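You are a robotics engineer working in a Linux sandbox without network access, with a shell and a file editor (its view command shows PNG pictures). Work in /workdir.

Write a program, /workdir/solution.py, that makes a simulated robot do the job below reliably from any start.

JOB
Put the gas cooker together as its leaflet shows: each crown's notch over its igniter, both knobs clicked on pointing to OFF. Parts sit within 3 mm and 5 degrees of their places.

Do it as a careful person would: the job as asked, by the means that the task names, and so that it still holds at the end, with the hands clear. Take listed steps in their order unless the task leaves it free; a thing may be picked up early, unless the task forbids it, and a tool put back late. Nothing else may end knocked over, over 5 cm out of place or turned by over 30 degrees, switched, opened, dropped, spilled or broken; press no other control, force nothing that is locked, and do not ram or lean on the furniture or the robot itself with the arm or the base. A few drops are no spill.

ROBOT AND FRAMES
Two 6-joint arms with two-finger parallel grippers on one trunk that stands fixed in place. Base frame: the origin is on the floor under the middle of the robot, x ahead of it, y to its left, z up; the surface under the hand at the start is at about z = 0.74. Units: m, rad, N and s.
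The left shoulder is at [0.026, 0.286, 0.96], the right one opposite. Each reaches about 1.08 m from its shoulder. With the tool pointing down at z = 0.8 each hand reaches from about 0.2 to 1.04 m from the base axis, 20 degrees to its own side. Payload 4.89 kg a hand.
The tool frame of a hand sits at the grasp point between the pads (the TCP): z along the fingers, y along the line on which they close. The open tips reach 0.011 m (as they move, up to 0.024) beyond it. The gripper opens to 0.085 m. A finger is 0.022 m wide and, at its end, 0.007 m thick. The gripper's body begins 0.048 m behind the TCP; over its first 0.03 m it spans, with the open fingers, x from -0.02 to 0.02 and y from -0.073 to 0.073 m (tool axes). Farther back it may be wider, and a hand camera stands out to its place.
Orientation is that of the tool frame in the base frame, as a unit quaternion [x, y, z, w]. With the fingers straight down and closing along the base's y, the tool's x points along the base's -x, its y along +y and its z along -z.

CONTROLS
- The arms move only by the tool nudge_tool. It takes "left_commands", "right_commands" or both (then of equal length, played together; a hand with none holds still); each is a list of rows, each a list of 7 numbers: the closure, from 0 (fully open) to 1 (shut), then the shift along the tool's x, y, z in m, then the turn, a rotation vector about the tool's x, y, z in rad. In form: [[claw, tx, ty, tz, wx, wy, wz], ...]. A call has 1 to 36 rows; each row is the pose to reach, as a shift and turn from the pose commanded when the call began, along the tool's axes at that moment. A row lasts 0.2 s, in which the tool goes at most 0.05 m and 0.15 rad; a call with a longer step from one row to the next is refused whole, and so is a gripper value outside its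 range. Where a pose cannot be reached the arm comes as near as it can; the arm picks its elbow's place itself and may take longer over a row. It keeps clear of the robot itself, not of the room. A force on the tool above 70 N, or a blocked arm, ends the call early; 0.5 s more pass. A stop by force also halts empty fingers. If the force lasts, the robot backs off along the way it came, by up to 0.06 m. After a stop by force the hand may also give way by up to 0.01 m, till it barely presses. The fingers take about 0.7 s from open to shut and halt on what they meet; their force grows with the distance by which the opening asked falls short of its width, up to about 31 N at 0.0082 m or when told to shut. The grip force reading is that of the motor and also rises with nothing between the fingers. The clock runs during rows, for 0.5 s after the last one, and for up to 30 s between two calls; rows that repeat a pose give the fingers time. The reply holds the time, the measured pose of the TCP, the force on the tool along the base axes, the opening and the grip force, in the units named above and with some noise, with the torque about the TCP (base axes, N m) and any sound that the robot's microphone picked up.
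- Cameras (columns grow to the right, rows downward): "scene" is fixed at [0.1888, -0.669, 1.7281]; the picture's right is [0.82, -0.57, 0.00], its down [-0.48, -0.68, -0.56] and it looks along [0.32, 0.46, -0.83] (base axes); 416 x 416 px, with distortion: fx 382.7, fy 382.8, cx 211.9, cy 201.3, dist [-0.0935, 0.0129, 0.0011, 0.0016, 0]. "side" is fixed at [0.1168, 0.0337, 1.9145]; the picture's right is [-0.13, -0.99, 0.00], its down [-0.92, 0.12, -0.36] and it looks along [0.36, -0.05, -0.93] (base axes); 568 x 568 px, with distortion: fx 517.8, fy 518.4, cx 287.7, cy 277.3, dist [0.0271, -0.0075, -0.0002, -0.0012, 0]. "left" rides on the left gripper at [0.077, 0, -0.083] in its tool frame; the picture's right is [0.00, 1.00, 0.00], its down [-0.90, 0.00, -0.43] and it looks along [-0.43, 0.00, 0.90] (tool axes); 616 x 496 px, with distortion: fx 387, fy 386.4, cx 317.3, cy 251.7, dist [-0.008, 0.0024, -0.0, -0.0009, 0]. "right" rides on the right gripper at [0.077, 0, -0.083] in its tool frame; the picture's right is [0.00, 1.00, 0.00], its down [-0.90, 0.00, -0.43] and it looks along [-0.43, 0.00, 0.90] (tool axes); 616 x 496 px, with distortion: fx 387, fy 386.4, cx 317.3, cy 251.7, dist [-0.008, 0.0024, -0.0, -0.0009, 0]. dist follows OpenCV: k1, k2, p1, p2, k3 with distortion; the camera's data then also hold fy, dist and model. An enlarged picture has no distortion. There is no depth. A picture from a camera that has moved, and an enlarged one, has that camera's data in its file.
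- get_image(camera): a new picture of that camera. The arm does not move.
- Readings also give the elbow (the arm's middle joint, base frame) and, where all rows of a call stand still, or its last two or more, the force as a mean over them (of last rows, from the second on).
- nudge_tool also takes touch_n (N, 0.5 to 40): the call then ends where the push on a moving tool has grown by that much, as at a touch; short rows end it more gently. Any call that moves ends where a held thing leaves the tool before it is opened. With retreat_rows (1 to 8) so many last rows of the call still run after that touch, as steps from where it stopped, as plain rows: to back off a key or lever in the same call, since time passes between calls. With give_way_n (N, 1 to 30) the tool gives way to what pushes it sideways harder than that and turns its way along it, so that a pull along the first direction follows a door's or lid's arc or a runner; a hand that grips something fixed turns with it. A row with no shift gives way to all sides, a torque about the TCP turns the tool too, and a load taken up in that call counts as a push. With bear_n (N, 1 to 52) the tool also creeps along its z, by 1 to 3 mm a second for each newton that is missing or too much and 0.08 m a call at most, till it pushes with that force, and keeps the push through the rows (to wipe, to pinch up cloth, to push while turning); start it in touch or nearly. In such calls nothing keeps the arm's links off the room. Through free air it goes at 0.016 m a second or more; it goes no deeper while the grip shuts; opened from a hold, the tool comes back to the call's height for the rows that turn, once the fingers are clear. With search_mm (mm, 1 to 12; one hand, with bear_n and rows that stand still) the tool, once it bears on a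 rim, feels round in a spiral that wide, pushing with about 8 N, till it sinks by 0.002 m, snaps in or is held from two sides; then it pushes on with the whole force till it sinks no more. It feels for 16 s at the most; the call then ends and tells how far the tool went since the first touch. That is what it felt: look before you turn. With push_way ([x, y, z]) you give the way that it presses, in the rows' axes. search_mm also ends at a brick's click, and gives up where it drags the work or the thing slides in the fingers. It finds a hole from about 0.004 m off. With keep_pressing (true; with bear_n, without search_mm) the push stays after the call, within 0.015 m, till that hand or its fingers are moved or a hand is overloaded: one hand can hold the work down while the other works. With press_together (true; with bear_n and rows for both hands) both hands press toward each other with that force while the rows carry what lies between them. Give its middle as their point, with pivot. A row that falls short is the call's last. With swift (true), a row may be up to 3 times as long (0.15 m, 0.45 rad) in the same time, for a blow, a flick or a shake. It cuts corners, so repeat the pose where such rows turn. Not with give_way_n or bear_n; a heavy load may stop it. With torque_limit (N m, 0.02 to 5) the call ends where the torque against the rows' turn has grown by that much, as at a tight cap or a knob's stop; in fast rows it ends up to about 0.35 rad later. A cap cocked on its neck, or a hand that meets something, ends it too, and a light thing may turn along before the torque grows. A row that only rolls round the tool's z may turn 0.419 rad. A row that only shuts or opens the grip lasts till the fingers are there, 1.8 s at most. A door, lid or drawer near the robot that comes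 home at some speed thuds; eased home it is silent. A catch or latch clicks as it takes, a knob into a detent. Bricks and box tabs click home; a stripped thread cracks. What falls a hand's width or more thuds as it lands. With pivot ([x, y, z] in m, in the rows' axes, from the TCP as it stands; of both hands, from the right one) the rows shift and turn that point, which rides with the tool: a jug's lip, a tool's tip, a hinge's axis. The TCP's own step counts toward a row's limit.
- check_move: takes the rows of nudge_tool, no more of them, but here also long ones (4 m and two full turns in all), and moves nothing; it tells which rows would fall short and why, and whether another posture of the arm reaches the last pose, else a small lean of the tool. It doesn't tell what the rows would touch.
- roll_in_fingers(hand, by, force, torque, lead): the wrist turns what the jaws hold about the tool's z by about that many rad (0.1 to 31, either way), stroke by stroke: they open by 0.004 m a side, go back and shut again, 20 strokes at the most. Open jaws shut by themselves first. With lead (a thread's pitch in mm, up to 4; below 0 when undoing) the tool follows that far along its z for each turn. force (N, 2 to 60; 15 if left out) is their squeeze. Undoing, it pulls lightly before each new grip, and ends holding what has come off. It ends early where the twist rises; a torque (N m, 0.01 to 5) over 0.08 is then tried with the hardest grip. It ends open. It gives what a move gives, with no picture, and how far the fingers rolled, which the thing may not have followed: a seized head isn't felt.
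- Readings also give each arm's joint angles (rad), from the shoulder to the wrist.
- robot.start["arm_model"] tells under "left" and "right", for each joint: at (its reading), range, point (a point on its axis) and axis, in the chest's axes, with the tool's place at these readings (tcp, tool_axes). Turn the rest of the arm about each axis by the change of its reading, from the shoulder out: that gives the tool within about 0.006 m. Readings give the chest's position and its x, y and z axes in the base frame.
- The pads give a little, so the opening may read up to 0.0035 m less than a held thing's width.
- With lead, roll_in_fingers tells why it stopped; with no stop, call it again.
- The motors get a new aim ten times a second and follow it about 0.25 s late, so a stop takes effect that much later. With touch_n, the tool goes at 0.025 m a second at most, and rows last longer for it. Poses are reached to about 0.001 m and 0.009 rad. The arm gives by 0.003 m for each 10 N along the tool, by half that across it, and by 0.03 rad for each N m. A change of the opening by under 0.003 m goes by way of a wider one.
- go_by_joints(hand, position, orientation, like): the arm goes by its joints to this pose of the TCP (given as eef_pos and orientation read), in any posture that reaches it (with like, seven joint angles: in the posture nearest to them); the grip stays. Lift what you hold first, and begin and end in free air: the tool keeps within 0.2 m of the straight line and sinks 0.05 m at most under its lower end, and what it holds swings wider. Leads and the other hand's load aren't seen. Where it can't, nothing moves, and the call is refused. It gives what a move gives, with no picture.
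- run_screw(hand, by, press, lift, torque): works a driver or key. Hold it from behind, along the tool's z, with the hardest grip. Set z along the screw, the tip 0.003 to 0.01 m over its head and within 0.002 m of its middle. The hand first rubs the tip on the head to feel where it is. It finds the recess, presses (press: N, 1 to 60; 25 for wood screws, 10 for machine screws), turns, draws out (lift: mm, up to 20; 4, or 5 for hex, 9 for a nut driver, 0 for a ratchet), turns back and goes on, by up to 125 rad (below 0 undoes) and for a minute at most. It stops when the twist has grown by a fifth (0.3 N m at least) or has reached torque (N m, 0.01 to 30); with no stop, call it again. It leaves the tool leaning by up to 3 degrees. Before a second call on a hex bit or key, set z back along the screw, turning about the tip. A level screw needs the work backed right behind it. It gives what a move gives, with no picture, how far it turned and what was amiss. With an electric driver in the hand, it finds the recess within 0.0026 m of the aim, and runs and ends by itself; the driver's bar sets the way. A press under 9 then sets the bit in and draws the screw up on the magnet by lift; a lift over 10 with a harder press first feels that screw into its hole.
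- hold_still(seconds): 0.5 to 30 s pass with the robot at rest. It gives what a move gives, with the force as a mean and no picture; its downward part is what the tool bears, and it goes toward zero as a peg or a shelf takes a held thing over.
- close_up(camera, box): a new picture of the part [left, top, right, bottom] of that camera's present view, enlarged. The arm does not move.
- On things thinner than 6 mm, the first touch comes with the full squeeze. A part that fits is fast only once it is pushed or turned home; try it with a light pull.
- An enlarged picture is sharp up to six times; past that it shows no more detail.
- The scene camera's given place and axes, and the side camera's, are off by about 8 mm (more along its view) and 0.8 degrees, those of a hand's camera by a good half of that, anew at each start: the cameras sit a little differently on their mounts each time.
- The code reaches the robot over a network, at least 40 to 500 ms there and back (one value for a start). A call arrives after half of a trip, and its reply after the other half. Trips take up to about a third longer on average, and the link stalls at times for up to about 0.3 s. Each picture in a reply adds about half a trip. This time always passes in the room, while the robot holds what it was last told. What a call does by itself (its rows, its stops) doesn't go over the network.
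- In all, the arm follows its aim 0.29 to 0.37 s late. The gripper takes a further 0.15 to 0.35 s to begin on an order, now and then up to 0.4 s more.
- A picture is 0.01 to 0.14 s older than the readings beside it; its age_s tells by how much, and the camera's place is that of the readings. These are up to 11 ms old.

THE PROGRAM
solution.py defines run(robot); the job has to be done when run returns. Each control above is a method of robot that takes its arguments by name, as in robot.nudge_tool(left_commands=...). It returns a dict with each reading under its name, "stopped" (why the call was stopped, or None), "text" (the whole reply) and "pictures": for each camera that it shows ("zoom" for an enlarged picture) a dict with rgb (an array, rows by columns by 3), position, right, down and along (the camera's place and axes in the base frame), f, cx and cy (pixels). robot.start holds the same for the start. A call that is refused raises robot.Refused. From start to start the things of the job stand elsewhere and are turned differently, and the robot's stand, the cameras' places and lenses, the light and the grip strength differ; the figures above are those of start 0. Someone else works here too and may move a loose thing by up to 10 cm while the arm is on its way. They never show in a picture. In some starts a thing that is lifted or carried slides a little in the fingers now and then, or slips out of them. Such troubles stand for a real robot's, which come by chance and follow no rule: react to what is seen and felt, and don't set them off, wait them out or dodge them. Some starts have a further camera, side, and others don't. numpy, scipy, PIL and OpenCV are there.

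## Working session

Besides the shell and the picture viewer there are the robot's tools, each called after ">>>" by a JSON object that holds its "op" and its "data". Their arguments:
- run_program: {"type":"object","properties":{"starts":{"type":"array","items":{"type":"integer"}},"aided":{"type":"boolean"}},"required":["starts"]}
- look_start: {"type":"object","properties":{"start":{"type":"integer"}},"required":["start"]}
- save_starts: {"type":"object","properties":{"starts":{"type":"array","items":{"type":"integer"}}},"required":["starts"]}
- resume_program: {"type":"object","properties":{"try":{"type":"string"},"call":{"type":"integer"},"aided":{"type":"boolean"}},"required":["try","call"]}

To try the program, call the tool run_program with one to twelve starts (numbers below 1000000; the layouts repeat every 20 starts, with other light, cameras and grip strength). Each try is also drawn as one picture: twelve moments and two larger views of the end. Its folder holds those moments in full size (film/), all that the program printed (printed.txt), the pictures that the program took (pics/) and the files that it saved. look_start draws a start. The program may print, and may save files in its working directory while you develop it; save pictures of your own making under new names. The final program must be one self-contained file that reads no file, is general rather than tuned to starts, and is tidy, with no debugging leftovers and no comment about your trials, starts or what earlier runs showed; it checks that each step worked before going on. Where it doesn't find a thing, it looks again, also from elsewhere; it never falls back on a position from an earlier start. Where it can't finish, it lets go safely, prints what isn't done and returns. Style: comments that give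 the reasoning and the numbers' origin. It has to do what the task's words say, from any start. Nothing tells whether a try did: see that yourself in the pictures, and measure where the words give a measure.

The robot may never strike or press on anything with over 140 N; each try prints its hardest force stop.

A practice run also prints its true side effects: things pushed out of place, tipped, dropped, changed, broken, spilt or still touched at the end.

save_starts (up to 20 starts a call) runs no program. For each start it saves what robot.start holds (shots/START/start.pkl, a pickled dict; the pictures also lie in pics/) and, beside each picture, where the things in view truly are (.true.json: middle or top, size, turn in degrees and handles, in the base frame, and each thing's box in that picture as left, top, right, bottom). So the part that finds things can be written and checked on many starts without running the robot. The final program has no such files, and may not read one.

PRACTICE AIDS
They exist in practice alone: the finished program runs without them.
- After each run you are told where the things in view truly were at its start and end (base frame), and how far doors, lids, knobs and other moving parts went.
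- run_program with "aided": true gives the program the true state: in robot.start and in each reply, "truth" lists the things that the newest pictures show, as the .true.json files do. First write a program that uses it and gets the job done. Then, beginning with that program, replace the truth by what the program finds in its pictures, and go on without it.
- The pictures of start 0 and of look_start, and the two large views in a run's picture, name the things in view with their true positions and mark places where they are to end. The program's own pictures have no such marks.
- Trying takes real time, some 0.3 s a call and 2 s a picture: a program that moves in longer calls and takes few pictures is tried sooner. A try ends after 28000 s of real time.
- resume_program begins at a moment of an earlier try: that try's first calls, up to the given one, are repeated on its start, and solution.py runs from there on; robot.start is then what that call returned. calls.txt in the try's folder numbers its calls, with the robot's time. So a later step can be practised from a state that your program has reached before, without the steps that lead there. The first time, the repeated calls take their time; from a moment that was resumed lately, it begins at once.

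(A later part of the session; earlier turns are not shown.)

>>> {"op": "run_program", "data": {"starts": [420,421,422,423,424,425,426,427,428,429,430,431]}}

```text
start 420: the program ran to its end; ended at 508 s after 246 calls; force stops 0; side effects: none; picture: runs/033_start420/film.png
truly, at the start (base frame, m): cooker body middle [0.504, -0.07, 0.788], turned -90.0 degrees; large drip pan middle [0.413, -0.48, 0.756], turned -57.0 degrees; large burner crown middle [0.501, -0.349, 0.76], turned 137.0 degrees; large cooker ring cap middle [0.595, -0.349, 0.756], turned -21.0 degrees; square cooker grid middle [0.645, -0.504, 0.772], turned 78.0 degrees; small drip pan middle [0.382, 0.323, 0.756], turned -170.0 degrees; small burner crown middle [0.519, 0.18, 0.76], turned -26.0 degrees; small cooker ring cap middle [0.691, 0.207, 0.756], turned 80.0 degrees; square cooker grid middle [0.643, 0.394, 0.772], turned 156.0 degrees; gas knob middle [0.677, 0.039, 0.754], turned -94.0 degrees; gas knob middle [0.392, 0.201, 0.762], turned -20.0 degrees; parts board middle [0.528, 0.276, 0.744], turned -88.0 degrees; parts board middle [0.503, -0.421, 0.744], turned -93.0 degrees
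truly, at the end (base frame, m): cooker body middle [0.504, -0.07, 0.788], turned -90.0 degrees; large drip pan middle [0.529, 0.021, 0.81], turned 5.0 degrees; large burner crown middle [0.528, 0.022, 0.826], turned 179.0 degrees; large cooker ring cap middle [0.528, 0.022, 0.839], turned 24.0 degrees; square cooker grid middle [0.529, -0.162, 0.83], turned 0.0 degrees; small drip pan middle [0.527, -0.162, 0.81], turned 161.0 degrees; small burner crown middle [0.528, -0.162, 0.826], turned -179.0 degrees; small cooker ring cap middle [0.527, -0.163, 0.839], turned 50.0 degrees; square cooker grid middle [0.528, 0.022, 0.83], turned 90.0 degrees; gas knob middle [0.405, -0.162, 0.818], turned -90.0 degrees; gas knob middle [0.405, 0.022, 0.818], turned -90.0 degrees; parts board middle [0.503, -0.421, 0.744], turned -93.0 degrees; parts board middle [0.528, 0.276, 0.744], turned -88.0 degrees
The cooker is put together.

start 421: the program ran to its end; ended at 483 s after 245 calls; force stops 0; side effects: none; picture: runs/033_start421/film.png
truly, at the start (base frame, m): cooker body middle [0.554, 0.03, 0.788], turned -90.0 degrees; large drip pan middle [0.44, -0.425, 0.756], turned -70.0 degrees; large burner crown middle [0.448, -0.238, 0.76], turned -146.0 degrees; large cooker ring cap middle [0.564, -0.249, 0.756], turned -105.0 degrees; square cooker grid middle [0.611, -0.404, 0.772], turned 83.0 degrees; small drip pan middle [0.401, 0.503, 0.756], turned 90.0 degrees; small burner crown middle [0.533, 0.459, 0.76], turned 2.0 degrees; small cooker ring cap middle [0.393, 0.332, 0.756], turned 38.0 degrees; square cooker grid middle [0.679, 0.464, 0.772], turned -99.0 degrees; gas knob middle [0.731, -0.118, 0.754], turned 78.0 degrees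; gas knob middle [0.653, 0.313, 0.762], turned -92.0 degrees; parts board middle [0.55, 0.399, 0.744], turned -88.0 degrees; parts board middle [0.556, -0.325, 0.744], turned -91.0 degrees; gas cooker leaflet middle [0.885, 0.014, 0.873], turned -91.0 degrees
truly, at the end (base frame, m): cooker body middle [0.554, 0.03, 0.788], turned -90.0 degrees; large drip pan middle [0.579, 0.121, 0.81], turned -23.0 degrees; large burner crown middle [0.577, 0.122, 0.826], turned -180.0 degrees; large cooker ring cap middle [0.578, 0.121, 0.839], turned -75.0 degrees; square cooker grid middle [0.578, -0.062, 0.83], turned 0.0 degrees; small drip pan middle [0.578, -0.061, 0.81], turned 29.0 degrees; small burner crown middle [0.579, -0.062, 0.826], turned -180.0 degrees; small cooker ring cap middle [0.579, -0.062, 0.839], turned -8.0 degrees; square cooker grid middle [0.578, 0.121, 0.83], turned 0.0 degrees; gas knob middle [0.455, -0.062, 0.818], turned -90.0 degrees; gas knob middle [0.455, 0.122, 0.818], turned -90.0 degrees; parts board middle [0.55, 0.399, 0.744], turned -88.0 degrees; parts board middle [0.556, -0.325, 0.744], turned -91.0 degrees
The cooker is put together.

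start 422: the program ran to its end; ended at 505 s after 234 calls; force stops 0; side effects: none; picture: runs/033_start422/film.png
truly, at the start (base frame, m): cooker body middle [0.653, -0.036, 0.788], turned 5.0 degrees; large drip pan middle [0.508, -0.463, 0.756], turned 150.0 degrees; large burner crown middle [0.743, -0.365, 0.76], turned -99.0 degrees; large cooker ring cap middle [0.639, -0.317, 0.756], turned -90.0 degrees; square cooker grid middle [0.768, -0.515, 0.772], turned 72.0 degrees; small drip pan middle [0.608, 0.399, 0.755], turned -74.0 degrees; small burner crown middle [0.519, 0.2, 0.76], turned -64.0 degrees; small cooker ring cap middle [0.603, 0.205, 0.756], turned -13.0 degrees; square cooker grid middle [0.819, 0.318, 0.772], turned 94.0 degrees; gas knob middle [0.596, -0.231, 0.754], turned 147.0 degrees; gas knob middle [0.697, 0.275, 0.762], turned -100.0 degrees; parts board middle [0.654, 0.262, 0.744], turned -90.0 degrees; parts board middle [0.654, -0.402, 0.744], turned -90.0 degrees
truly, at the end (base frame, m): cooker body middle [0.653, -0.036, 0.788], turned 5.0 degrees; large drip pan middle [0.559, -0.02, 0.81], turned -176.0 degrees; large burner crown middle [0.559, -0.02, 0.826], turned -84.0 degrees; large cooker ring cap middle [0.559, -0.021, 0.839], turned -70.0 degrees; square cooker grid middle [0.743, -0.004, 0.83], turned 95.0 degrees; small drip pan middle [0.742, -0.004, 0.81], turned -99.0 degrees; small burner crown middle [0.742, -0.003, 0.826], turned -85.0 degrees; small cooker ring cap middle [0.743, -0.003, 0.839], turned -22.0 degrees; square cooker grid middle [0.56, -0.021, 0.83], turned 95.0 degrees; gas knob middle [0.571, -0.143, 0.818], turned 5.0 degrees; gas knob middle [0.754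, -0.126, 0.818], turned 6.0 degrees; parts board middle [0.654, -0.402, 0.744], turned -90.0 degrees; parts board middle [0.654, 0.262, 0.744], turned -90.0 degrees
The cooker is put together.

start 423: the program ran to its end; ended at 570 s after 288 calls; force stops 0; side effects: none; picture: runs/033_start423/film.png
truly, at the start (base frame, m): cooker body middle [0.654, -0.02, 0.788], turned -90.0 degrees; large drip pan middle [0.534, -0.485, 0.756], turned -79.0 degrees; large burner crown middle [0.544, -0.267, 0.76], turned -145.0 degrees; large cooker ring cap middle [0.639, -0.267, 0.756], turned -90.0 degrees; square cooker grid middle [0.749, -0.432, 0.772], turned 93.0 degrees; small drip pan middle [0.541, 0.395, 0.756], turned 98.0 degrees; small burner crown middle [0.532, 0.243, 0.76], turned -6.0 degrees; small cooker ring cap middle [0.656, 0.265, 0.756], turned -75.0 degrees; square cooker grid middle [0.714, 0.45, 0.772], turned 112.0 degrees; gas knob middle [0.72, -0.289, 0.762], turned 78.0 degrees; gas knob middle [0.907, 0.317, 0.754], turned -166.0 degrees; parts board middle [0.673, 0.335, 0.744], turned -87.0 degrees; parts board middle [0.654, -0.352, 0.744], turned -90.0 degrees
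truly, at the end (base frame, m): cooker body middle [0.654, -0.02, 0.788], turned -90.0 degrees; large drip pan middle [0.679, 0.071, 0.81], turned -34.0 degrees; large burner crown middle [0.678, 0.072, 0.826], turned 180.0 degrees; large cooker ring cap middle [0.678, 0.072, 0.839], turned -121.0 degrees; square cooker grid middle [0.677, -0.113, 0.83], turned 90.0 degrees; small drip pan middle [0.678, -0.112, 0.81], turned 54.0 degrees; small burner crown middle [0.678, -0.112, 0.826], turned 180.0 degrees; small cooker ring cap middle [0.678, -0.113, 0.839], turned -105.0 degrees; square cooker grid middle [0.677, 0.072, 0.83], turned -180.0 degrees; gas knob middle [0.555, 0.072, 0.818], turned -90.0 degrees; gas knob middle [0.555, -0.112, 0.818], turned -90.0 degrees; parts board middle [0.654, -0.352, 0.744], turned -90.0 degrees; parts board middle [0.673, 0.335, 0.744], turned -87.0 degrees
Trouble: the large crown slipped out of the fingers.
Trouble: the grid slipped out of the fingers.
The cooker is put together.

start 424: the program ran to its end; ended at 537 s after 255 calls; force stops 0; side effects: none; picture: runs/033_start424/film.png
truly, at the start (base frame, m): cooker body middle [0.604, -0.07, 0.788], turned -90.0 degrees; large drip pan middle [0.49, -0.495, 0.756], turned -170.0 degrees; large burner crown middle [0.702, -0.394, 0.76], turned -10.0 degrees; large cooker ring cap middle [0.554, -0.379, 0.756], turned -83.0 degrees; square cooker grid middle [0.649, -0.531, 0.772], turned 1.0 degrees; small drip pan middle [0.506, 0.371, 0.756], turned -79.0 degrees; small burner crown middle [0.435, 0.22, 0.76], turned 11.0 degrees; small cooker ring cap middle [0.624, 0.219, 0.756], turned -75.0 degrees; square cooker grid middle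 [0.733, 0.365, 0.772], turned -36.0 degrees; gas knob middle [0.48, -0.377, 0.762], turned 2.0 degrees; gas knob middle [0.738, 0.184, 0.762], turned 168.0 degrees; parts board middle [0.598, 0.278, 0.744], turned -95.0 degrees; parts board middle [0.604, -0.402, 0.744], turned -90.0 degrees
truly, at the end (base frame, m): cooker body middle [0.604, -0.07, 0.788], turned -90.0 degrees; large drip pan middle [0.628, 0.023, 0.81], turned -109.0 degrees; large burner crown middle [0.629, 0.022, 0.826], turned -180.0 degrees; large cooker ring cap middle [0.628, 0.022, 0.839], turned -53.0 degrees; square cooker grid middle [0.627, -0.163, 0.83], turned -90.0 degrees; small drip pan middle [0.628, -0.161, 0.81], turned -110.0 degrees; small burner crown middle [0.627, -0.162, 0.826], turned -180.0 degrees; small cooker ring cap middle [0.627, -0.162, 0.839], turned -105.0 degrees; square cooker grid middle [0.628, 0.023, 0.83], turned 90.0 degrees; gas knob middle [0.505, -0.162, 0.818], turned -90.0 degrees; gas knob middle [0.505, 0.022, 0.818], turned -90.0 degrees; parts board middle [0.598, 0.278, 0.744], turned -95.0 degrees; parts board middle [0.604, -0.402, 0.744], turned -90.0 degrees
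Trouble: the fingers did not close on the knob as expected.
The cooker is put together.

start 425: the program ran to its end; ended at 592 s after 275 calls; force stops 0; side effects: none; picture: runs/033_start425/film.png
truly, at the start (base frame, m): cooker body middle [0.604, -0.02, 0.788], turned -90.0 degrees; large drip pan middle [0.487, -0.388, 0.756], turned -18.0 degrees; large burner crown middle [0.507, -0.267, 0.76], turned 75.0 degrees; large cooker ring cap middle [0.589, -0.267, 0.756], turned -90.0 degrees; square cooker grid middle [0.743, -0.366, 0.776], turned 142.0 degrees; small drip pan middle [0.502, 0.406, 0.756], turned -9.0 degrees; small burner crown middle [0.514, 0.273, 0.76], turned 40.0 degrees; small cooker ring cap middle [0.618, 0.27, 0.756], turned -160.0 degrees; square cooker grid middle [0.74, 0.451, 0.772], turned -70.0 degrees; gas knob middle [0.78, -0.085, 0.754], turned 89.0 degrees; gas knob middle [0.705, 0.27, 0.762], turned -178.0 degrees; parts board middle [0.634, 0.342, 0.744], turned -84.0 degrees; parts board middle [0.604, -0.352, 0.744], turned -90.0 degrees
truly, at the end (base frame, m): cooker body middle [0.604, -0.02, 0.788], turned -90.0 degrees; large drip pan middle [0.628, 0.073, 0.81], turned 41.0 degrees; large burner crown middle [0.628, 0.072, 0.826], turned -179.0 degrees; large cooker ring cap middle [0.628, 0.071, 0.839], turned -120.0 degrees; square cooker grid middle [0.628, -0.112, 0.83], turned -180.0 degrees; small drip pan middle [0.629, -0.112, 0.81], turned -55.0 degrees; small burner crown middle [0.629, -0.112, 0.826], turned -179.0 degrees; small cooker ring cap middle [0.628, -0.112, 0.839], turned -120.0 degrees; square cooker grid middle [0.628, 0.072, 0.83], turned 0.0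 degrees; gas knob middle [0.505, -0.112, 0.818], turned -90.0 degrees; gas knob middle [0.505, 0.072, 0.818], turned -90.0 degrees; parts board middle [0.604, -0.352, 0.744], turned -90.0 degrees; parts board middle [0.634, 0.342, 0.744], turned -84.0 degrees
Trouble: the small cap slipped out of the fingers.
The cooker is put together.

start 426: the program ran to its end; ended at 516 s after 269 calls; force stops 0; side effects: none; picture: runs/033_start426/film.png
truly, at the start (base frame, m): cooker body middle [0.554, -0.07, 0.788], turned -90.0 degrees; large drip pan middle [0.41, -0.533, 0.754], turned -170.0 degrees; large burner crown middle [0.378, -0.329, 0.757], turned 172.0 degrees; large cooker ring cap middle [0.539, -0.317, 0.756], turned -90.0 degrees; square cooker grid middle [0.608, -0.451, 0.776], turned -76.0 degrees; small drip pan middle [0.49, 0.394, 0.756], turned -82.0 degrees; small burner crown middle [0.464, 0.172, 0.76], turned 98.0 degrees; small cooker ring cap middle [0.439, 0.29, 0.756], turned 75.0 degrees; square cooker grid middle [0.669, 0.351, 0.772], turned 122.0 degrees; gas knob middle [0.743, -0.342, 0.754], turned 127.0 degrees; gas knob middle [0.692, 0.17, 0.762], turned -113.0 degrees; parts board middle [0.554, -0.402, 0.744], turned -90.0 degrees; parts board middle [0.56, 0.272, 0.744], turned -92.0 degrees; gas cooker leaflet middle [0.877, -0.053, 0.873], turned -91.0 degrees
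truly, at the end (base frame, m): cooker body middle [0.554, -0.07, 0.788], turned -90.0 degrees; large drip pan middle [0.579, 0.022, 0.81], turned -111.0 degrees; large burner crown middle [0.578, 0.022, 0.826], turned -180.0 degrees; large cooker ring cap middle [0.578, 0.021, 0.839], turned 0.0 degrees; square cooker grid middle [0.577, -0.162, 0.83], turned -90.0 degrees; small drip pan middle [0.579, -0.162, 0.81], turned -127.0 degrees; small burner crown middle [0.578, -0.162, 0.826], turned 180.0 degrees; small cooker ring cap middle [0.578, -0.162, 0.839], turned 30.0 degrees; square cooker grid middle [0.578, 0.022, 0.83], turned -180.0 degrees; gas knob middle [0.455, -0.162, 0.818], turned -92.0 degrees; gas knob middle [0.455, 0.022, 0.818], turned -90.0 degrees; parts board middle [0.554, -0.402, 0.744], turned -90.0 degrees; parts board middle [0.56, 0.272, 0.744], turned -92.0 degrees
The cooker is put together.

start 427: the program ran to its end; ended at 558 s after 305 calls; force stops 0; side effects: none; picture: runs/033_start427/film.png
truly, at the start (base frame, m): cooker body middle [0.508, 0.072, 0.788], turned -174.0 degrees; large drip pan middle [0.387, -0.393, 0.755], turned -77.0 degrees; large burner crown middle [0.36, -0.251, 0.76], turned 42.0 degrees; large cooker ring cap middle [0.536, -0.196, 0.756], turned 79.0 degrees; square cooker grid middle [0.573, -0.345, 0.772], turned 75.0 degrees; small drip pan middle [0.389, 0.521, 0.756], turned -104.0 degrees; small burner crown middle [0.455, 0.273, 0.752], turned -149.0 degrees; small cooker ring cap middle [0.533, 0.345, 0.756], turned -144.0 degrees; square cooker grid middle [0.548, 0.539, 0.772], turned 93.0 degrees; gas knob middle [0.645, -0.183, 0.762], turned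 -74.0 degrees; gas knob middle [0.673, 0.347, 0.762], turned -67.0 degrees; parts board middle [0.504, -0.252, 0.744], turned -90.0 degrees; parts board middle [0.521, 0.417, 0.744], turned -87.0 degrees; gas cooker leaflet middle [0.837, 0.099, 0.873], turned -91.0 degrees
truly, at the end (base frame, m): cooker body middle [0.508, 0.072, 0.788], turned -174.0 degrees; large drip pan middle [0.602, 0.058, 0.81], turned -38.0 degrees; large burner crown middle [0.602, 0.057, 0.826], turned 97.0 degrees; large cooker ring cap middle [0.602, 0.057, 0.839], turned 85.0 degrees; square cooker grid middle [0.602, 0.059, 0.83], turned 6.0 degrees; small drip pan middle [0.42, 0.038, 0.81], turned -172.0 degrees; small burner crown middle [0.419, 0.038, 0.826], turned 97.0 degrees; small cooker ring cap middle [0.42, 0.037, 0.839], turned 177.0 degrees; square cooker grid middle [0.418, 0.037, 0.83], turned -174.0 degrees; gas knob middle [0.406, 0.16, 0.818], turned -174.0 degrees; gas knob middle [0.588, 0.18, 0.818], turned -174.0 degrees; parts board middle [0.504, -0.252, 0.744], turned -90.0 degrees; parts board middle [0.521, 0.417, 0.744], turned -87.0 degrees
Trouble: the large drip pan is no longer where it was seen.
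Trouble: the large drip pan slipped out of the fingers.
Trouble: the large crown slipped out of the fingers.
Trouble: the small crown slipped out of the fingers.
The cooker is put together.

start 428: the program ran to its end; ended at 461 s after 239 calls; force stops 0; side effects: none; picture: runs/033_start428/film.png
truly, at the start (base frame, m): cooker body middle [0.604, -0.07, 0.788], turned -90.0 degrees; large drip pan middle [0.486, -0.526, 0.756], turned -63.0 degrees; large burner crown middle [0.519, -0.324, 0.76], turned -146.0 degrees; large cooker ring cap middle [0.637, -0.36, 0.756], turned -69.0 degrees; square cooker grid middle [0.701, -0.542, 0.772], turned -14.0 degrees; small drip pan middle [0.531, 0.397, 0.756], turned -135.0 degrees; small burner crown middle [0.704, 0.223, 0.76], turned -160.0 degrees; small cooker ring cap middle [0.573, 0.219, 0.756], turned -95.0 degrees; square cooker grid middle [0.752, 0.348, 0.772], turned 82.0 degrees; gas knob middle [0.78, -0.287, 0.762], turned -42.0 degrees; gas knob middle [0.751, 0.156, 0.762], turned -24.0 degrees; parts board middle [0.612, 0.267, 0.744], turned -91.0 degrees; parts board middle [0.627, -0.412, 0.744], turned -91.0 degrees
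truly, at the end (base frame, m): cooker body middle [0.604, -0.07, 0.788], turned -90.0 degrees; large drip pan middle [0.628, 0.021, 0.81], turned -5.0 degrees; large burner crown middle [0.627, 0.022, 0.826], turned -179.0 degrees; large cooker ring cap middle [0.627, 0.022, 0.839], turned -39.0 degrees; square cooker grid middle [0.628, -0.161, 0.83], turned -90.0 degrees; small drip pan middle [0.629, -0.161, 0.81], turned 178.0 degrees; small burner crown middle [0.628, -0.162, 0.826], turned -180.0 degrees; small cooker ring cap middle [0.629, -0.162, 0.839], turned -124.0 degrees; square cooker grid middle [0.628, 0.023, 0.83], turned 90.0 degrees; gas knob middle [0.505, -0.162, 0.818], turned -90.0 degrees; gas knob middle [0.505, 0.022, 0.818], turned -90.0 degrees; parts board middle [0.612, 0.267, 0.744], turned -91.0 degrees; parts board middle [0.627, -0.412, 0.744], turned -91.0 degrees
The cooker is put together.

start 429: the program ran to its end; ended at 646 s after 315 calls; force stops 0; side effects: none; picture: runs/033_start429/film.png
truly, at the start (base frame, m): cooker body middle [0.604, 0.03, 0.788], turned -90.0 degrees; large drip pan middle [0.513, -0.421, 0.756], turned 125.0 degrees; large burner crown middle [0.454, -0.259, 0.76], turned -25.0 degrees; large cooker ring cap middle [0.592, -0.254, 0.756], turned 22.0 degrees; square cooker grid middle [0.722, -0.398, 0.772], turned -158.0 degrees; small drip pan middle [0.472, 0.399, 0.756], turned 167.0 degrees; small burner crown middle [0.428, 0.262, 0.755], turned 4.0 degrees; small cooker ring cap middle [0.632, 0.319, 0.756], turned -128.0 degrees; square cooker grid middle [0.735, 0.48, 0.772], turned -178.0 degrees; gas knob middle [0.782, -0.225, 0.754], turned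 26.0 degrees; gas knob middle [0.779, 0.275, 0.759], turned 65.0 degrees; parts board middle [0.604, 0.362, 0.744], turned -90.0 degrees; parts board middle [0.604, -0.33, 0.744], turned -84.0 degrees
truly, at the end (base frame, m): cooker body middle [0.604, 0.03, 0.788], turned -90.0 degrees; large drip pan middle [0.628, 0.121, 0.81], turned 170.0 degrees; large burner crown middle [0.627, 0.122, 0.826], turned -180.0 degrees; large cooker ring cap middle [0.628, 0.122, 0.839], turned 52.0 degrees; square cooker grid middle [0.628, -0.063, 0.83], turned 90.0 degrees; small drip pan middle [0.628, -0.061, 0.81], turned 119.0 degrees; small burner crown middle [0.629, -0.062, 0.826], turned 180.0 degrees; small cooker ring cap middle [0.629, -0.062, 0.839], turned -158.0 degrees; square cooker grid middle [0.628, 0.122, 0.83], turned -90.0 degrees; gas knob middle [0.505, 0.122, 0.818], turned -90.0 degrees; gas knob middle [0.505, -0.062, 0.818], turned -90.0 degrees; parts board middle [0.604, -0.33, 0.744], turned -84.0 degrees; parts board middle [0.604, 0.362, 0.744], turned -90.0 degrees
Trouble: the large crown is no longer where it was seen.
Trouble: the knob slipped out of the fingers.
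The cooker is put together.

start 430: the program ran to its end; ended at 619 s after 290 calls; force stops 0; side effects: none; picture: runs/033_start430/film.png
truly, at the start (base frame, m): cooker body middle [0.504, -0.07, 0.788], turned -90.0 degrees; large drip pan middle [0.422, -0.559, 0.756], turned 20.0 degrees; large burner crown middle [0.403, -0.391, 0.76], turned 21.0 degrees; large cooker ring cap middle [0.549, -0.339, 0.756], turned 165.0 degrees; square cooker grid middle [0.663, -0.492, 0.772], turned 0.0 degrees; small drip pan middle [0.406, 0.421, 0.756], turned 175.0 degrees; small burner crown middle [0.652, 0.223, 0.76], turned 75.0 degrees; small cooker ring cap middle [0.433, 0.249, 0.756], turned -105.0 degrees; square cooker grid middle [0.569, 0.438, 0.772], turned 19.0 degrees; gas knob middle [0.664, -0.349, 0.762], turned -164.0 degrees; gas knob middle [0.681, 0.093, 0.754], turned -103.0 degrees; parts board middle [0.496, 0.298, 0.744], turned -87.0 degrees; gas cooker leaflet middle [0.835, -0.11, 0.873], turned -90.0 degrees; parts board middle [0.513, -0.425, 0.744], turned -87.0 degrees
truly, at the end (base frame, m): cooker body middle [0.504, -0.07, 0.788], turned -90.0 degrees; large drip pan middle [0.529, 0.022, 0.81], turned 80.0 degrees; large burner crown middle [0.528, 0.022, 0.826], turned -180.0 degrees; large cooker ring cap middle [0.527, 0.022, 0.839], turned -153.0 degrees; square cooker grid middle [0.528, -0.162, 0.83], turned 0.0 degrees; small drip pan middle [0.528, -0.162, 0.81], turned 131.0 degrees; small burner crown middle [0.529, -0.162, 0.826], turned -178.0 degrees; small cooker ring cap middle [0.529, -0.162, 0.839], turned -69.0 degrees; square cooker grid middle [0.527, 0.022, 0.83],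 turned 90.0 degrees; gas knob middle [0.405, -0.162, 0.818], turned -90.0 degrees; gas knob middle [0.405, 0.022, 0.818], turned -90.0 degrees; parts board middle [0.496, 0.298, 0.744], turned -87.0 degrees; parts board middle [0.513, -0.425, 0.744], turned -87.0 degrees
Trouble: the fingers did not close on the small cap as expected.
Trouble: the small cap slipped out of the fingers.
The cooker is put together.

start 431: the program ran to its end; ended at 481 s after 243 calls; force stops 0; side effects: none; picture: runs/033_start431/film.png
truly, at the start (base frame, m): cooker body middle [0.504, -0.07, 0.788], turned -90.0 degrees; large drip pan middle [0.363, -0.458, 0.756], turned -149.0 degrees; large burner crown middle [0.519, -0.42, 0.76], turned 25.0 degrees; large cooker ring cap middle [0.685, -0.119, 0.748], turned 93.0 degrees; square cooker grid middle [0.662, -0.461, 0.772], turned -110.0 degrees; small drip pan middle [0.397, 0.354, 0.756], turned 141.0 degrees; small burner crown middle [0.325, 0.169, 0.755], turned 59.0 degrees; small cooker ring cap middle [0.69, -0.015, 0.748], turned 80.0 degrees; square cooker grid middle [0.596, 0.358, 0.772], turned 18.0 degrees; gas knob middle [0.534, -0.324, 0.762], turned -140.0 degrees; gas knob middle [0.489, 0.171, 0.762], turned 48.0 degrees; parts board middle [0.504, 0.262, 0.744], turned -90.0 degrees; parts board middle [0.504, -0.402, 0.744], turned -90.0 degrees; gas cooker leaflet middle [0.835, -0.08, 0.873], turned -91.0 degrees
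truly, at the end (base frame, m): cooker body middle [0.504, -0.07, 0.788], turned -90.0 degrees; large drip pan middle [0.529, 0.021, 0.81], turned -90.0 degrees; large burner crown middle [0.528, 0.021, 0.826], turned -180.0 degrees; large cooker ring cap middle [0.527, 0.021, 0.839], turned 123.0 degrees; square cooker grid middle [0.528, -0.162, 0.83], turned -90.0 degrees; small drip pan middle [0.529, -0.162, 0.81], turned 100.0 degrees; small burner crown middle [0.528, -0.162, 0.826], turned 180.0 degrees; small cooker ring cap middle [0.528, -0.163, 0.839], turned 35.0 degrees; square cooker grid middle [0.528, 0.022, 0.83], turned 90.0 degrees; gas knob middle [0.405, -0.162, 0.818], turned -90.0 degrees; gas knob middle [0.405, 0.022, 0.818], turned -90.0 degrees; parts board middle [0.504, -0.402, 0.744], turned -90.0 degrees; parts board middle [0.504, 0.262, 0.744], turned -90.0 degrees
The cooker is put together.
```

```bash
cd /workdir && n=$(grep -n "    def survey" solution.py | cut -d: -f1) && sed -n "1,32p" solution.py && sed -n "${n},$((n+330))p" solution.py
```

```text
"""Put the gas cooker together as its leaflet shows: pans, crowns, caps, grids, knobs.

Everything is found with the hand cameras, by fitting the parts' known shapes to the edges in the
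pictures. The cooker's eight sockets give its pose and, with it, how each camera truly sits.

For each step, the nearer hand looks for the part, grips it, measures how it sits in the fingers,
lowers it onto its seat by touch, and looks whether it sits right. A part that has been moved or has
slipped is looked for again; one that lies awkwardly is first laid down better. At the end, and
after any mishap over the cooker, the fitted parts are checked once more.
"""

import copy
import functools
import itertools

import cv2
import numpy as np
from scipy import ndimage, optimize, spatial
from scipy.spatial.transform import Rotation

MM = 0.001
DEG = np.pi / 180
X, Y, Z = np.eye(3)
TABLE = 0.74  # the stated height of the work surface; only a first guess, till the cooker is measured


# ---------------------------------------------------------------------------
# Poses (4 x 4 matrices) and point sets
# ---------------------------------------------------------------------------

def frame(axes=None, origin=(0, 0, 0)):
    pose = np.eye(4)
    def survey(self, shapes, views=()):
        """Look over the whole table for these parts; each survey looks from other places than the last."""
        middle, views = self.middle(), list(views)
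        # From 0.38 m over the table, a picture covers about 0.6 by 0.35 m of it above the fingers.
        spots = ([(-0.15, 0.37), (0.04, 0.37), (0.04, 0.08)],
                 [(-0.22, 0.1), (-0.22, 0.4), (-0.05, 0.28), (0.1, 0.4), (0.1, 0.12)],
                 [(-0.1, 0.05), (-0.28, 0.25), (-0.08, 0.42), (0.12, 0.28), (0.12, 0.0)])[self.surveys % 3]
        self.surveys += 1
        for hand in self.hands:
            eyes = [(max(middle[0] + x, 0.25), middle[1] + y * hand.side, middle[2] + 0.32) for x, y in spots]
            views += [self.view_from(hand, eye, 10 * DEG) for eye in eyes]
        self.boards = self.boards or find_boards(views, middle)
        self.loose = [part for part in self.loose if part.shape not in shapes]
        found = [Part(shape, pose, sure) for shape in shapes
                 for sure, pose in candidates(shape, self.masked(views, shape), self.cooker)[:5]]
        for part in sorted(found, key=lambda part: -part.sure):
            self.remember(part)

    def follow_neighbours(self, hand, view):
        """Bring those loose parts up to date that a picture shows are no longer where they were seen."""
        for part in self.things(but=self.fitted):
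            views = self.masked([view], part.shape, part.middle)
            in_sight = agreement(part.shape, part.pose, views[0])[1] > 0.8
            if in_sight and settle(part.shape, part.pose, views, 6, NEAR)[0] < 0.3:
                part.sure = 0.4
                for sure, pose in candidates(part.shape, views, hand.cooker, part.middle, 0.13)[:1]:
                    if sure > LIKELY:
                        part.sure, part.pose = sure, pose

    def inspect(self, shape, point):
        """Look closely for a part near a point. Gives its likeliest sighting and the pictures, or None."""
        hand = self.hand_for(point)
        first = self.view_of(hand, point)
        self.loose = [part for part in self.loose if part.shape is not shape or norm((part.middle - point)[:2]) > 0.03]
        self.follow_neighbours(hand, first)
        sightings, aim, views = [], None, None
        # Someone may have moved it by 0.1 m, or it may have rolled.
        for sure, pose in candidates(shape, self.masked([first], shape), hand.cooker, point, 0.17)[:4]:
            guess = Part(shape, pose)
            if any(other.sure > max(sure, CERTAIN) or other.shape is shape and other.sure > LIKELY
                   for other in self.rivals(guess)):
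                continue
            if aim is None or norm(guess.middle - aim) > 0.08:
                aim = guess.middle
                above = first if norm((aim - point)[:2]) < 0.07 else self.view_of(hand, aim)
                views = [above, self.slanted_view_of(hand, guess, above)]
            masked = self.masked(views, shape, guess.middle)
            sure, pose = make_out(shape, pose, masked, hand.cooker, self.terrain())
            if sure <= FAINT:
                # In deep shade a small part's edges may not show, though a patch of its colour does.
                clear, pose = clear_mark(shape, guess.middle, masked, hand.cooker)
                sure = (FAINT * clear + sure) / 2 if clear > 0.4 and shape.width < FULL_OPENING else 0
            part = Part(shape, pose, sure)
            if sure and all(other.sure < max(sure, LIKELY) for other in self.rivals(part) if other.shape is not shape):
                sightings.append((part, hand, views))
                if sure > CERTAIN:
                    break
        return max(sightings, key=lambda sighting: sighting[0].sure, default=None)

    def inspect_top(self, shape, under):
        """Look for a part on a fitted one of its own colour, which the ordinary search leaves out."""
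        hand = self.hand_for(under.middle)
        views = [self.view_of(hand, under.middle)]
        views.append(self.slanted_view_of(hand, under, views[0]))
        top = apply(hand.cooker @ under.place, Z * under.shape.height)
        # It shows by the marks within its outline, or else by the bit of that which stands out.
        accounts = [perched(shape, top, each, hand.cooker) for each in (views, self.masked(views, shape))]
        accounts.append(make_out(shape, shift(top), views, hand.cooker, self.terrain()))
        sure, pose = highest(accounts)
        # Its outline is weak here, but a stripe or notch vouches for it: where that is missing, belief is halved.
        sure += 0.1 * bool(shape.pointer)
        return (Part(shape, pose, sure), hand, views) if sure > LIKELY else None

    def find(self, shape, lead, near):
        """Look for a part: first where it was last (lead), then at its likely places, those near
        a point first; when none is left, survey again. Gives the part, the hand and the pictures."""
        looks, sightings = [], []
        if lead is not None:
            looks = [(self.inspect, lead)]
            looks += [(self.inspect_top, under) for under in self.fitted
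                      if under.shape.cue == shape.cue and under.shape not in (GRID, KNOB) and shape is not GRID]
        for round_ in range(4):
            if round_:
                self.survey([shape])
            # Faint sightings are only worth a look once a fresh survey has brought nothing better.
            likely = [part for part in self.loose if part.shape is shape and (round_ or part.sure > 0.35)]
            likely.sort(key=lambda part: 0.1 * norm(part.middle - near) - min(part.sure, 0.55))
            for look, place in looks + [(self.inspect, part.middle) for part in likely]:
                sightings += filter(None, [look(shape, place)])
                if sightings and sightings[-1][0].sure > LIKELY:
                    self.remember(sightings[-1][0])
                    return sightings[-1]
            # A doubtful sighting will do after a survey, and after two once that has been to no avail.
            if sightings and round_ > bool(self.ventured) and len(self.ventured) < 6:
                best = max(sightings, key=lambda sighting: sighting[0].sure
                           * 0.7 ** sum(norm(sighting[0].middle - point) < 0.03 for point in self.ventured))
                self.ventured.append(best[0].middle)
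                return best
            looks = []
        raise Missing(f'the {shape.name} was not found')


class Job(Bench):
    """Handling the parts, step by step."""

    def __init__(self, robot):
        super().__init__(robot)
        self.leads = {}         # shape: the point where the part that was last handled should be
        self.in_the_way = []    # shapes of the parts to be laid aside before anything else, the last one first
        self.failed = []        # tool poses from which a grip did not work
        self.used_spots = []
        self.grip = None
        self.in_doubt = False   # whether a mishap may have disturbed the fitted parts

    def undone(self):
        return [step for step in self.steps if step not in self.fitted]

    # ----- picking up and laying down -----

    def free_spots(self, hand, shape, point, terrain):
        """Up to ten places on the hand's side of the table with room for a part, as (cost, spot)."""
        reach = 0.7 * shape.width + 0.015
        rings = np.array([circle(radius, MM, 32) for radius in np.linspace(0, reach, 8)])
        middle = self.middle() * [1, 1, 0] + (terrain.table + BOARD) * Z
        # Well within the table, whose ends are about 0.65 m beside the cooker's middle.
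        spots = [middle + [x, y * hand.side, 0] for x in np.arange(0.1 + 0.3 * shape.width - TABLE_FRONT, 0.16, 0.025)
                 for y in np.arange(0.17, 0.62 - reach, 0.025)]
        # Best near, wholly on a board or off it, and not where it has been laid to no avail before.
        spots = [(3 * norm(spot - point) + 3 * any(norm(spot - used) < 0.05 for used in self.used_spots)
                  + 300 * np.ptp(np.minimum(terrain.depth(spot + 0.6 * rings[..., None, :], terrain.tight), 0))
                  + 300 * np.maximum(terrain.depth(spot + rings, terrain.roomy), 0).sum(), spot) for spot in spots]
        spread_out = []
        for cost, spot in sorted(spots, key=lambda option: option[0]):
            if all(norm(spot - other) > 0.07 for _, other in spread_out):
                spread_out.append((cost, spot))
        return spread_out[:10]

    def plan(self, hand, part, step, but=()):
        """How to pick a part up: (cost, grip, whether it can go straight to the step's place)."""
        shape, pose, terrain = part.shape, part.pose, self.terrain([part, *but])
        cost, grip = np.inf, None
        if step:
            cost, grip = grip_for_fitting(hand, shape, pose, hand.cooker @ step.place, terrain, self.failed)
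        if cost > EASY:
            spots = self.free_spots(hand, shape, part.middle, terrain)
            other = grip_for_resting(hand, shape, pose, spots, terrain, self.failed, cost - 2)[1]
            if other:
                return picking_costs(hand, pose, [other], terrain, self.failed)[0][0], other, False
        return cost, grip, True

    def make_room(self, hand, part, step, cost):
        """If another part keeps the fingers from this one, have that laid aside first. Tells whether one does."""
        fast = [done for done in self.fitted if done.shape is KNOB or any(top.covers(done) for top in self.fitted)]
        movable = [other for other in self.things(but=fast) if other.shape is not part.shape
                   and other.shape not in self.in_the_way and norm(other.middle - part.middle) < 0.2]
        # Undoing a step is the worse of the two.
        eased, other = least((self.plan(hand, part, step, [other])[0] + 5 * (other in self.fitted), other)
                             for other in movable)
        if eased > min(cost - 8, HOPELESS):
            return False
        if other in self.fitted and part.shape not in self.in_the_way:
            self.in_the_way.append(part.shape)      # or it would be walled in again at once
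        self.take_away(other)
        return True

    def take_away(self, part):
        print(f'The {part.shape.name} is in the way.')
        if part in self.fitted:
            self.fitted.remove(part)
            self.remember(Part(part.shape, part.pose))
        self.in_the_way.append(part.shape)
        self.leads[part.shape] = part.middle

    def pick(self, hand, part, grip, views=None):
        """Grip a part and lift it clear. Without views, its pose and width are only rough guesses."""
        shape, pose, slack = part.shape, part.pose, 4 * MM if views else 20 * MM
        hand.closure = 1 - grip.opening / FULL_OPENING
        self.failed.append(pose @ grip.tool)
        self.travel(hand, pose @ grip.tool @ shift(-Z * 0.045))
        if views:
            # It may have been moved meanwhile: a last look from just above.
            views = self.masked(views + [hand.look()], shape, part.middle)
            prior = LEVEL if shape.kind == 'cap' and tilt_of(pose) < 0.1 * DEG else NEAR
            pose = settle(shape, pose, views, 3, prior)[1]
            match, share = agreement(shape, pose, views[-1])
            if share > 0.25 and match < 0.45 * part.sure:
                raise Trouble(f'the {shape.name} is no longer where it was seen')
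        target = pose @ grip.tool
        if not hand.move(target, step=0.005, touch_n=TOUCH) and gap(hand.pose, target)[0] > 2 * MM:
            hand.move(target, step=0.005, touch_n=TOUCH)
        if np.any(np.greater(gap(hand.pose, target), (3 * MM, 4 * DEG))):
            raise Trouble(f'the fingers did not get down to the {shape.name}')
        hand.open_to(0)
        # The pads give, so the opening may read up to 3.5 mm under the width; shut on nothing it reads about 0.
        if not max(grip.width - slack if views else 0, 1.5 * MM) < hand.opening < grip.width + slack:
            raise Trouble(f'the fingers did not close on the {shape.name} as expected')
        self.failed.pop()
        self.forget(part)
        # The pads have drawn the part to their middle and turned it to lie along them.
        slip = (inverse(hand.pose) @ target)[:3, 3] * [1, 0, 1]
        hand.load, self.grip = (shape, shift(slip) @ inverse(grip.tool)), grip
        hand.move(shift(Z * 0.025) @ hand.pose, step=0.015)

    def fish_out(self, hand, part):
        """Take a part that cannot be made out well with wide open fingers, and lay it in the open."""
        terrain = self.terrain([part])
        part.pose = shift([*part.middle[:2], terrain.table - 10 * MM])
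        cost, grip = least(picking_costs(hand, part.pose, groping_grips(part.shape), terrain, self.failed))
        if cost > HOPELESS:
            raise Trouble(f'the fingers cannot get at the {part.shape.name}')
        self.pick(hand, part, grip)
        self.lay_down(hand)

    def let_go(self, hand, distance=0.035):
        """Open the fingers, and draw them back along their length."""
        opening = self.grip.opening if hand.load else min(hand.opening + 0.01, FULL_OPENING)
        hand.load = None
        if hand.closure > 1 - opening / FULL_OPENING:
            hand.open_to(opening)
        hand.move(hand.pose @ shift(-Z * distance), step=0.015)
        hand.closure = 0.0

    def set_down(self, hand):
        """Lower the held part till it touches, and leave it there."""
        shape, held = hand.load
        height = apply(hand.pose @ held, shape.corners)[:, 2].min() - (hand.cooker[2, 3] - PLATE_HEIGHT)
        hand.move(shift(-Z * (height + 25 * MM)) @ hand.pose, step=0.004, touch_n=TOUCH)
        part = Part(shape, hand.pose @ held, CERTAIN)
        self.remember(part)
        self.leads[shape] = part.middle
        # One that is let go at a tilt tips toward the hand, which has to leave it room.
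        self.let_go(hand, 0.035 + shape.width * (tilt_of(part.pose) > 20 * DEG))

    def hand_over(self, giver):
        """Have the other hand take the held part from its upper side. Gives the hand that then holds it."""
        taker, terrain = self.hands[giver is self.hands[0]], self.terrain()
        cost, pose, grip = best_meeting(giver, taker, self.middle() + [-0.08, 0, 0.22], terrain)
        if cost > BLOCKED:
            return giver
        self.travel(giver, pose @ inverse(giver.load[1]))
        # A pan's underside mirrors much, so only a clear measure is better than none.
        self.measure_in_hand(giver, 0.55)
        shape, held = giver.load
        target = giver.pose @ held @ grip.tool
        taker.closure = 1 - (grip.width + 20 * MM) / FULL_OPENING
        stopped = taker.move(*route(taker, target @ shift(-Z * 0.06), terrain))
        if not (stopped or taker.move(target, step=0.005, touch_n=TOUCH)):
            taker.open_to(0)
        if gap(taker.pose, target)[0] > 5 * MM or not 1.5 * MM < taker.opening < grip.width + 4 * MM:
            self.let_go(taker, 0.06)
            return giver
        taker.load = shape, inverse(taker.pose) @ giver.pose @ held
        self.let_go(giver, 0.06)
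        self.grip = grip
        return taker

    def lay_down(self, hand):
        """Lay the held part on a free spot of the table, as nearly upright as the grip allows."""
        (shape, held), terrain = hand.load, self.terrain()
        spots = self.free_spots(hand, shape, hand.pose[:3, 3], terrain)
        cost, pose = best_resting(hand, shape, held, spots, self.grip.points, terrain)
        if cost < HOPELESS:
            self.used_spots.append(apply(pose, shape.middle) * [1, 1, 0] + (terrain.table + BOARD) * Z)
            self.travel(hand, shift(Z * 0.012) @ pose @ inverse(held))
        self.set_down(hand)

    # ----- fitting and checking -----

    def measure_in_hand(self, hand, enough=0.3):
        """Measure from a picture how the part sits in the fingers. Tells whether it could be made out."""
        shape, held = hand.load
        view = hand.look()
        guess, axes = view.tool @ held, view.tool[:3, :3]
        # Between flat pads a part tends to slide, or else to swing about the line on which they close.
        # The slope of a small black part is hard to see, so there the plainer accounts get a head start.
        accounts = [(0.0, spread((6, 6, 6), (12, 12, 12)))]
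        if shape.kind in ('cap', 'knob'):
            accounts += [(0.1, spread((6, 6, 6), (FIXED, 12, FIXED), axes)), (0.18, spread((6, 6, 6), (FIXED,) * 3))]

        def best_fit(guesses, reach):
            fits = [(*settle(shape, start, [view], reach, prior), bonus)
                      for start in guesses for bonus, prior in accounts]
            return max(fits, key=lambda option: option[0] + option[2])[:2]

        match, pose = best_fit([guess], 3)
        if match < 0.65:
            pinch = apply(view.tool, Z * (finger_reach(hand.opening) - 5 * MM))
            guesses = [shift(axes @ [x * MM, 0, z * MM]) @ guess for x, z in ((0, 0), (-7, 0), (7, 0), (0, 7))]
            guesses += [turned(guess, axes[:, 1] * swung * DEG, pinch) for swung in (-10, 10, -22, 22)]
            match, pose = highest([(match + 0.05, pose), best_fit(guesses, 6)])
        if match > enough:
            hand.load = shape, inverse(view.tool) @ pose
        return match > enough

    def place(self, hand, step):
        """Carry the held part to its place, line it up there and lower it onto its seat."""
        shape, terrain, points = step.shape, self.terrain(), hand_points(self.grip.width, self.grip.width)
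        seat = goal = best_placing(hand, shape, hand.load[1], hand.cooker @ step.place, points, terrain)[1]
        entry = ENTRY[shape.kind] + 3 * MM
        # Till it has been measured it is kept higher, in case it hangs lower than thought.
        hover = entry + (17 if shape.kind in ('pan', 'crown') else 9) * MM

        def over(height):
            return shift(Z * height) @ goal @ inverse(hand.load[1])

        self.travel(hand, over(hover))
        # The play is about 1 mm, and so is the arm's scatter. After two misses the aim itself is in doubt.
        for aside in (0, 0, X, Y, -X, -Y):
            goal = shift(aside * np.full(3, MM)) @ seat
            if not self.measure_in_hand(hand):
                raise Trouble(f'the {shape.name} cannot be made out in the fingers')
            if awkwardness(hand, over(0), points, terrain) > 2 * BLOCKED:
                raise Trouble(f'the {shape.name} has shifted too far in the fingers')
            hand.move(over(hover), over(entry), step=0.01)
            if gap(hand.pose, over(entry))[0] > 1.2 * MM:
                hand.move(over(entry))
            hand.heard = ''
            # Aimed a little under the seat, as the arm gives by about 2 mm under that push.
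            hand.move(over(-2.5 * MM), step=0.003, touch_n=TOUCH)
            short = hand.pose[2, 3] - over(0)[2, 3]
            if shape is KNOB and not hand.clicked:
                # The hole has next to no play, so the hand feels round for the spindle.
                hand.play([hand.pose] * 10, bear_n=15, search_mm=3)
            # A seated part is within 2 mm of its height; one that has caught on a rim is about 5 mm or more over it.
            if hand.clicked if shape is KNOB else short < 3.5 * MM:
                self.leads[shape] = step.middle
                self.let_go(hand)
                return
            hand.move(shift(Z * (hover - short)) @ hand.pose, step=0.01)
        raise Trouble(f'the {step.name} would not go down onto its seat')
```

```bash
cd /workdir && n=$(grep -n "    def survey" solution.py | cut -d: -f1) && sed -n "$((n+331)),\$p" solution.py
```

```text
    def sits_right(self, hand, step, views, strictness=1.0):
        """Whether these views show a part in its place."""
        shape, goal = step.shape, hand.cooker @ step.place
        others = [part for part in self.fitted + [Part(COOKER, self.cooker)] if part is not step
                  and (part.shape.cue == shape.cue or part in self.fitted and part.covers(step))]
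        views = [view.without([hull for part in others for hull in part.hulls()]) for view in views]
        # A slope has to be clearly the better account, as a shadow's edge can pass for one.
        (level, pose), (sloping, other) = (settle(shape, goal, views, 3, prior) for prior in (LEVEL, NEAR))
        if sloping > level + (0.1 if shape.kind in ('cap', 'knob') else 0.03):
            level, pose = sloping, other
        pointed = not shape.pointer or point_the_way(shape, pose, views)[1] > 0.25
        sights = support(shape, pose, views)[1]
        return pointed and sights > 0.4 and level > 0.4 * strictness and misfit(shape, pose, goal) < 1 / strictness

    def check(self, hand, step):
        """Look whether a part sits in its place; a close call is decided with more pictures from other sides."""
        views = []
        # One picture says little of depth, so it has to leave more of a margin than three.
        for back, inward, strictness in ((0.07, 0.0, 1.3), (-0.02, 0.05, 1.1), (0.03, -0.07, 1.0)):
            views.append(self.view_of(hand, step.middle, back, inward, 0.19))
            if len(views) == 1 and self.follow_cooker(hand, views[0], [step]):
                views = [self.view_of(hand, step.middle, back, inward, 0.19)]
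            if self.sits_right(hand, step, views, strictness):
                return True
        return False

    def review(self):
        """Check all fitted parts again, and take back the steps that no longer hold."""
        self.in_doubt = False
        for step in sorted(self.fitted, key=lambda step: step.size):
            # A cap hides its crown, but could not sit right if the crown did not.
            hidden = step.shape.kind == 'crown' and any(top.covers(step) for top in self.fitted)
            if not hidden and not self.check(self.hand_for(step.middle), step):
                print(f'The {step.name} no longer sits right.')
                self.fitted.remove(step)
                self.remember(Part(step.shape, step.pose))

    # ----- the whole -----

    def advance(self, step):
        """Handle one part: the one for this step, or whatever has to be laid aside first."""
        covering = [other for other in self.fitted if other.covers(step)]
        if covering and not self.in_the_way:
            self.take_away(max(covering, key=self.steps.index))
        shape = self.in_the_way[-1] if self.in_the_way else step.shape
        part, hand, views = self.find(shape, self.leads.get(shape), step.middle)
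        self.leads[shape] = part.middle
        # A part on the table that is not certain may lie otherwise than it seems, if two grips have failed.
        misread = part.sure < CERTAIN and len(self.failed) % 3 == 2 and not over_cooker(self.cooker, part.middle)
        if part.sure <= FAINT or misread and shape.width < FULL_OPENING:
            return self.fish_out(hand, part)
        aim = None if self.in_the_way else step
        if aim and misfit(shape, part.pose, hand.cooker @ step.place) < 1 and self.check(hand, step):
            self.forget(part)   # it has come to rest in its place
        else:
            cost, grip, straight = self.plan(hand, part, aim)
            if cost > BLOCKED and self.make_room(hand, part, aim, cost):
                return
            if cost > HOPELESS:
                raise Trouble(f'the fingers cannot get at the {shape.name}')
            self.in_doubt |= bool(over_cooker(self.cooker, part.middle, shape.width / 2))
            self.pick(hand, part, grip, views)
            if must_change_hands(*hand.load):
                hand = self.hand_over(hand)
                straight = aim and not must_change_hands(*hand.load)
            if not straight:
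                self.lay_down(hand)
                del self.in_the_way[-1:]
                return
            self.place(hand, step)
            if not self.check(hand, step):
                self.remember(Part(shape, step.pose))
                raise Trouble(f'the {step.name} does not sit right')
        self.fitted.append(step)
        del self.leads[shape]
        self.failed, self.used_spots, self.ventured = [], [], []

    def recover(self, trouble):
        """After a mishap: lay down what is held, and get the fingers clear."""
        print(f'Trouble: {trouble}.')
        if isinstance(trouble, Dropped):
            self.leads[trouble.shape] = np.array([*trouble.point[:2], self.cooker[2, 3] - 0.03])
        for hand in self.hands:
            if hand.closure:
                self.in_doubt |= bool(over_cooker(self.cooker, hand.pose[:3, 3], 0.02))
            for action in (self.lay_down, self.set_down, self.let_go):
                try:
                    if hand.closure if action == self.let_go else hand.load:
                        action(hand)
                except Dropped as dropped:
                    return self.recover(dropped)
                except Trouble as further:
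                    print(f'Trouble: {further}.')

    def assemble(self):
        # Ten rounds would do if nothing went wrong.
        for _ in range(50):
            try:
                if not self.surveys:
                    self.survey({step.shape for step in self.steps}, self.find_cooker())
                if self.undone():
                    self.advance(self.undone()[0])
                if not self.undone() or self.in_doubt and not self.in_the_way:
                    self.review()
                if not self.undone():
                    return
            except Trouble as trouble:
                self.recover(trouble)

    def run(self):
        try:
            self.assemble()
        except (Missing, Trouble) as reason:
            print(f'Stopped: {reason}.')
        for hand in self.hands:
            try:
                self.park(hand)
            except Trouble as trouble:
                print(f'Trouble: {trouble}.')
        names = ', '.join(step.name for step in self.undone())
        print(f'Not done: {names}.' if names else 'The cooker is put together.')


def run(robot):
    Job(robot).run()
```

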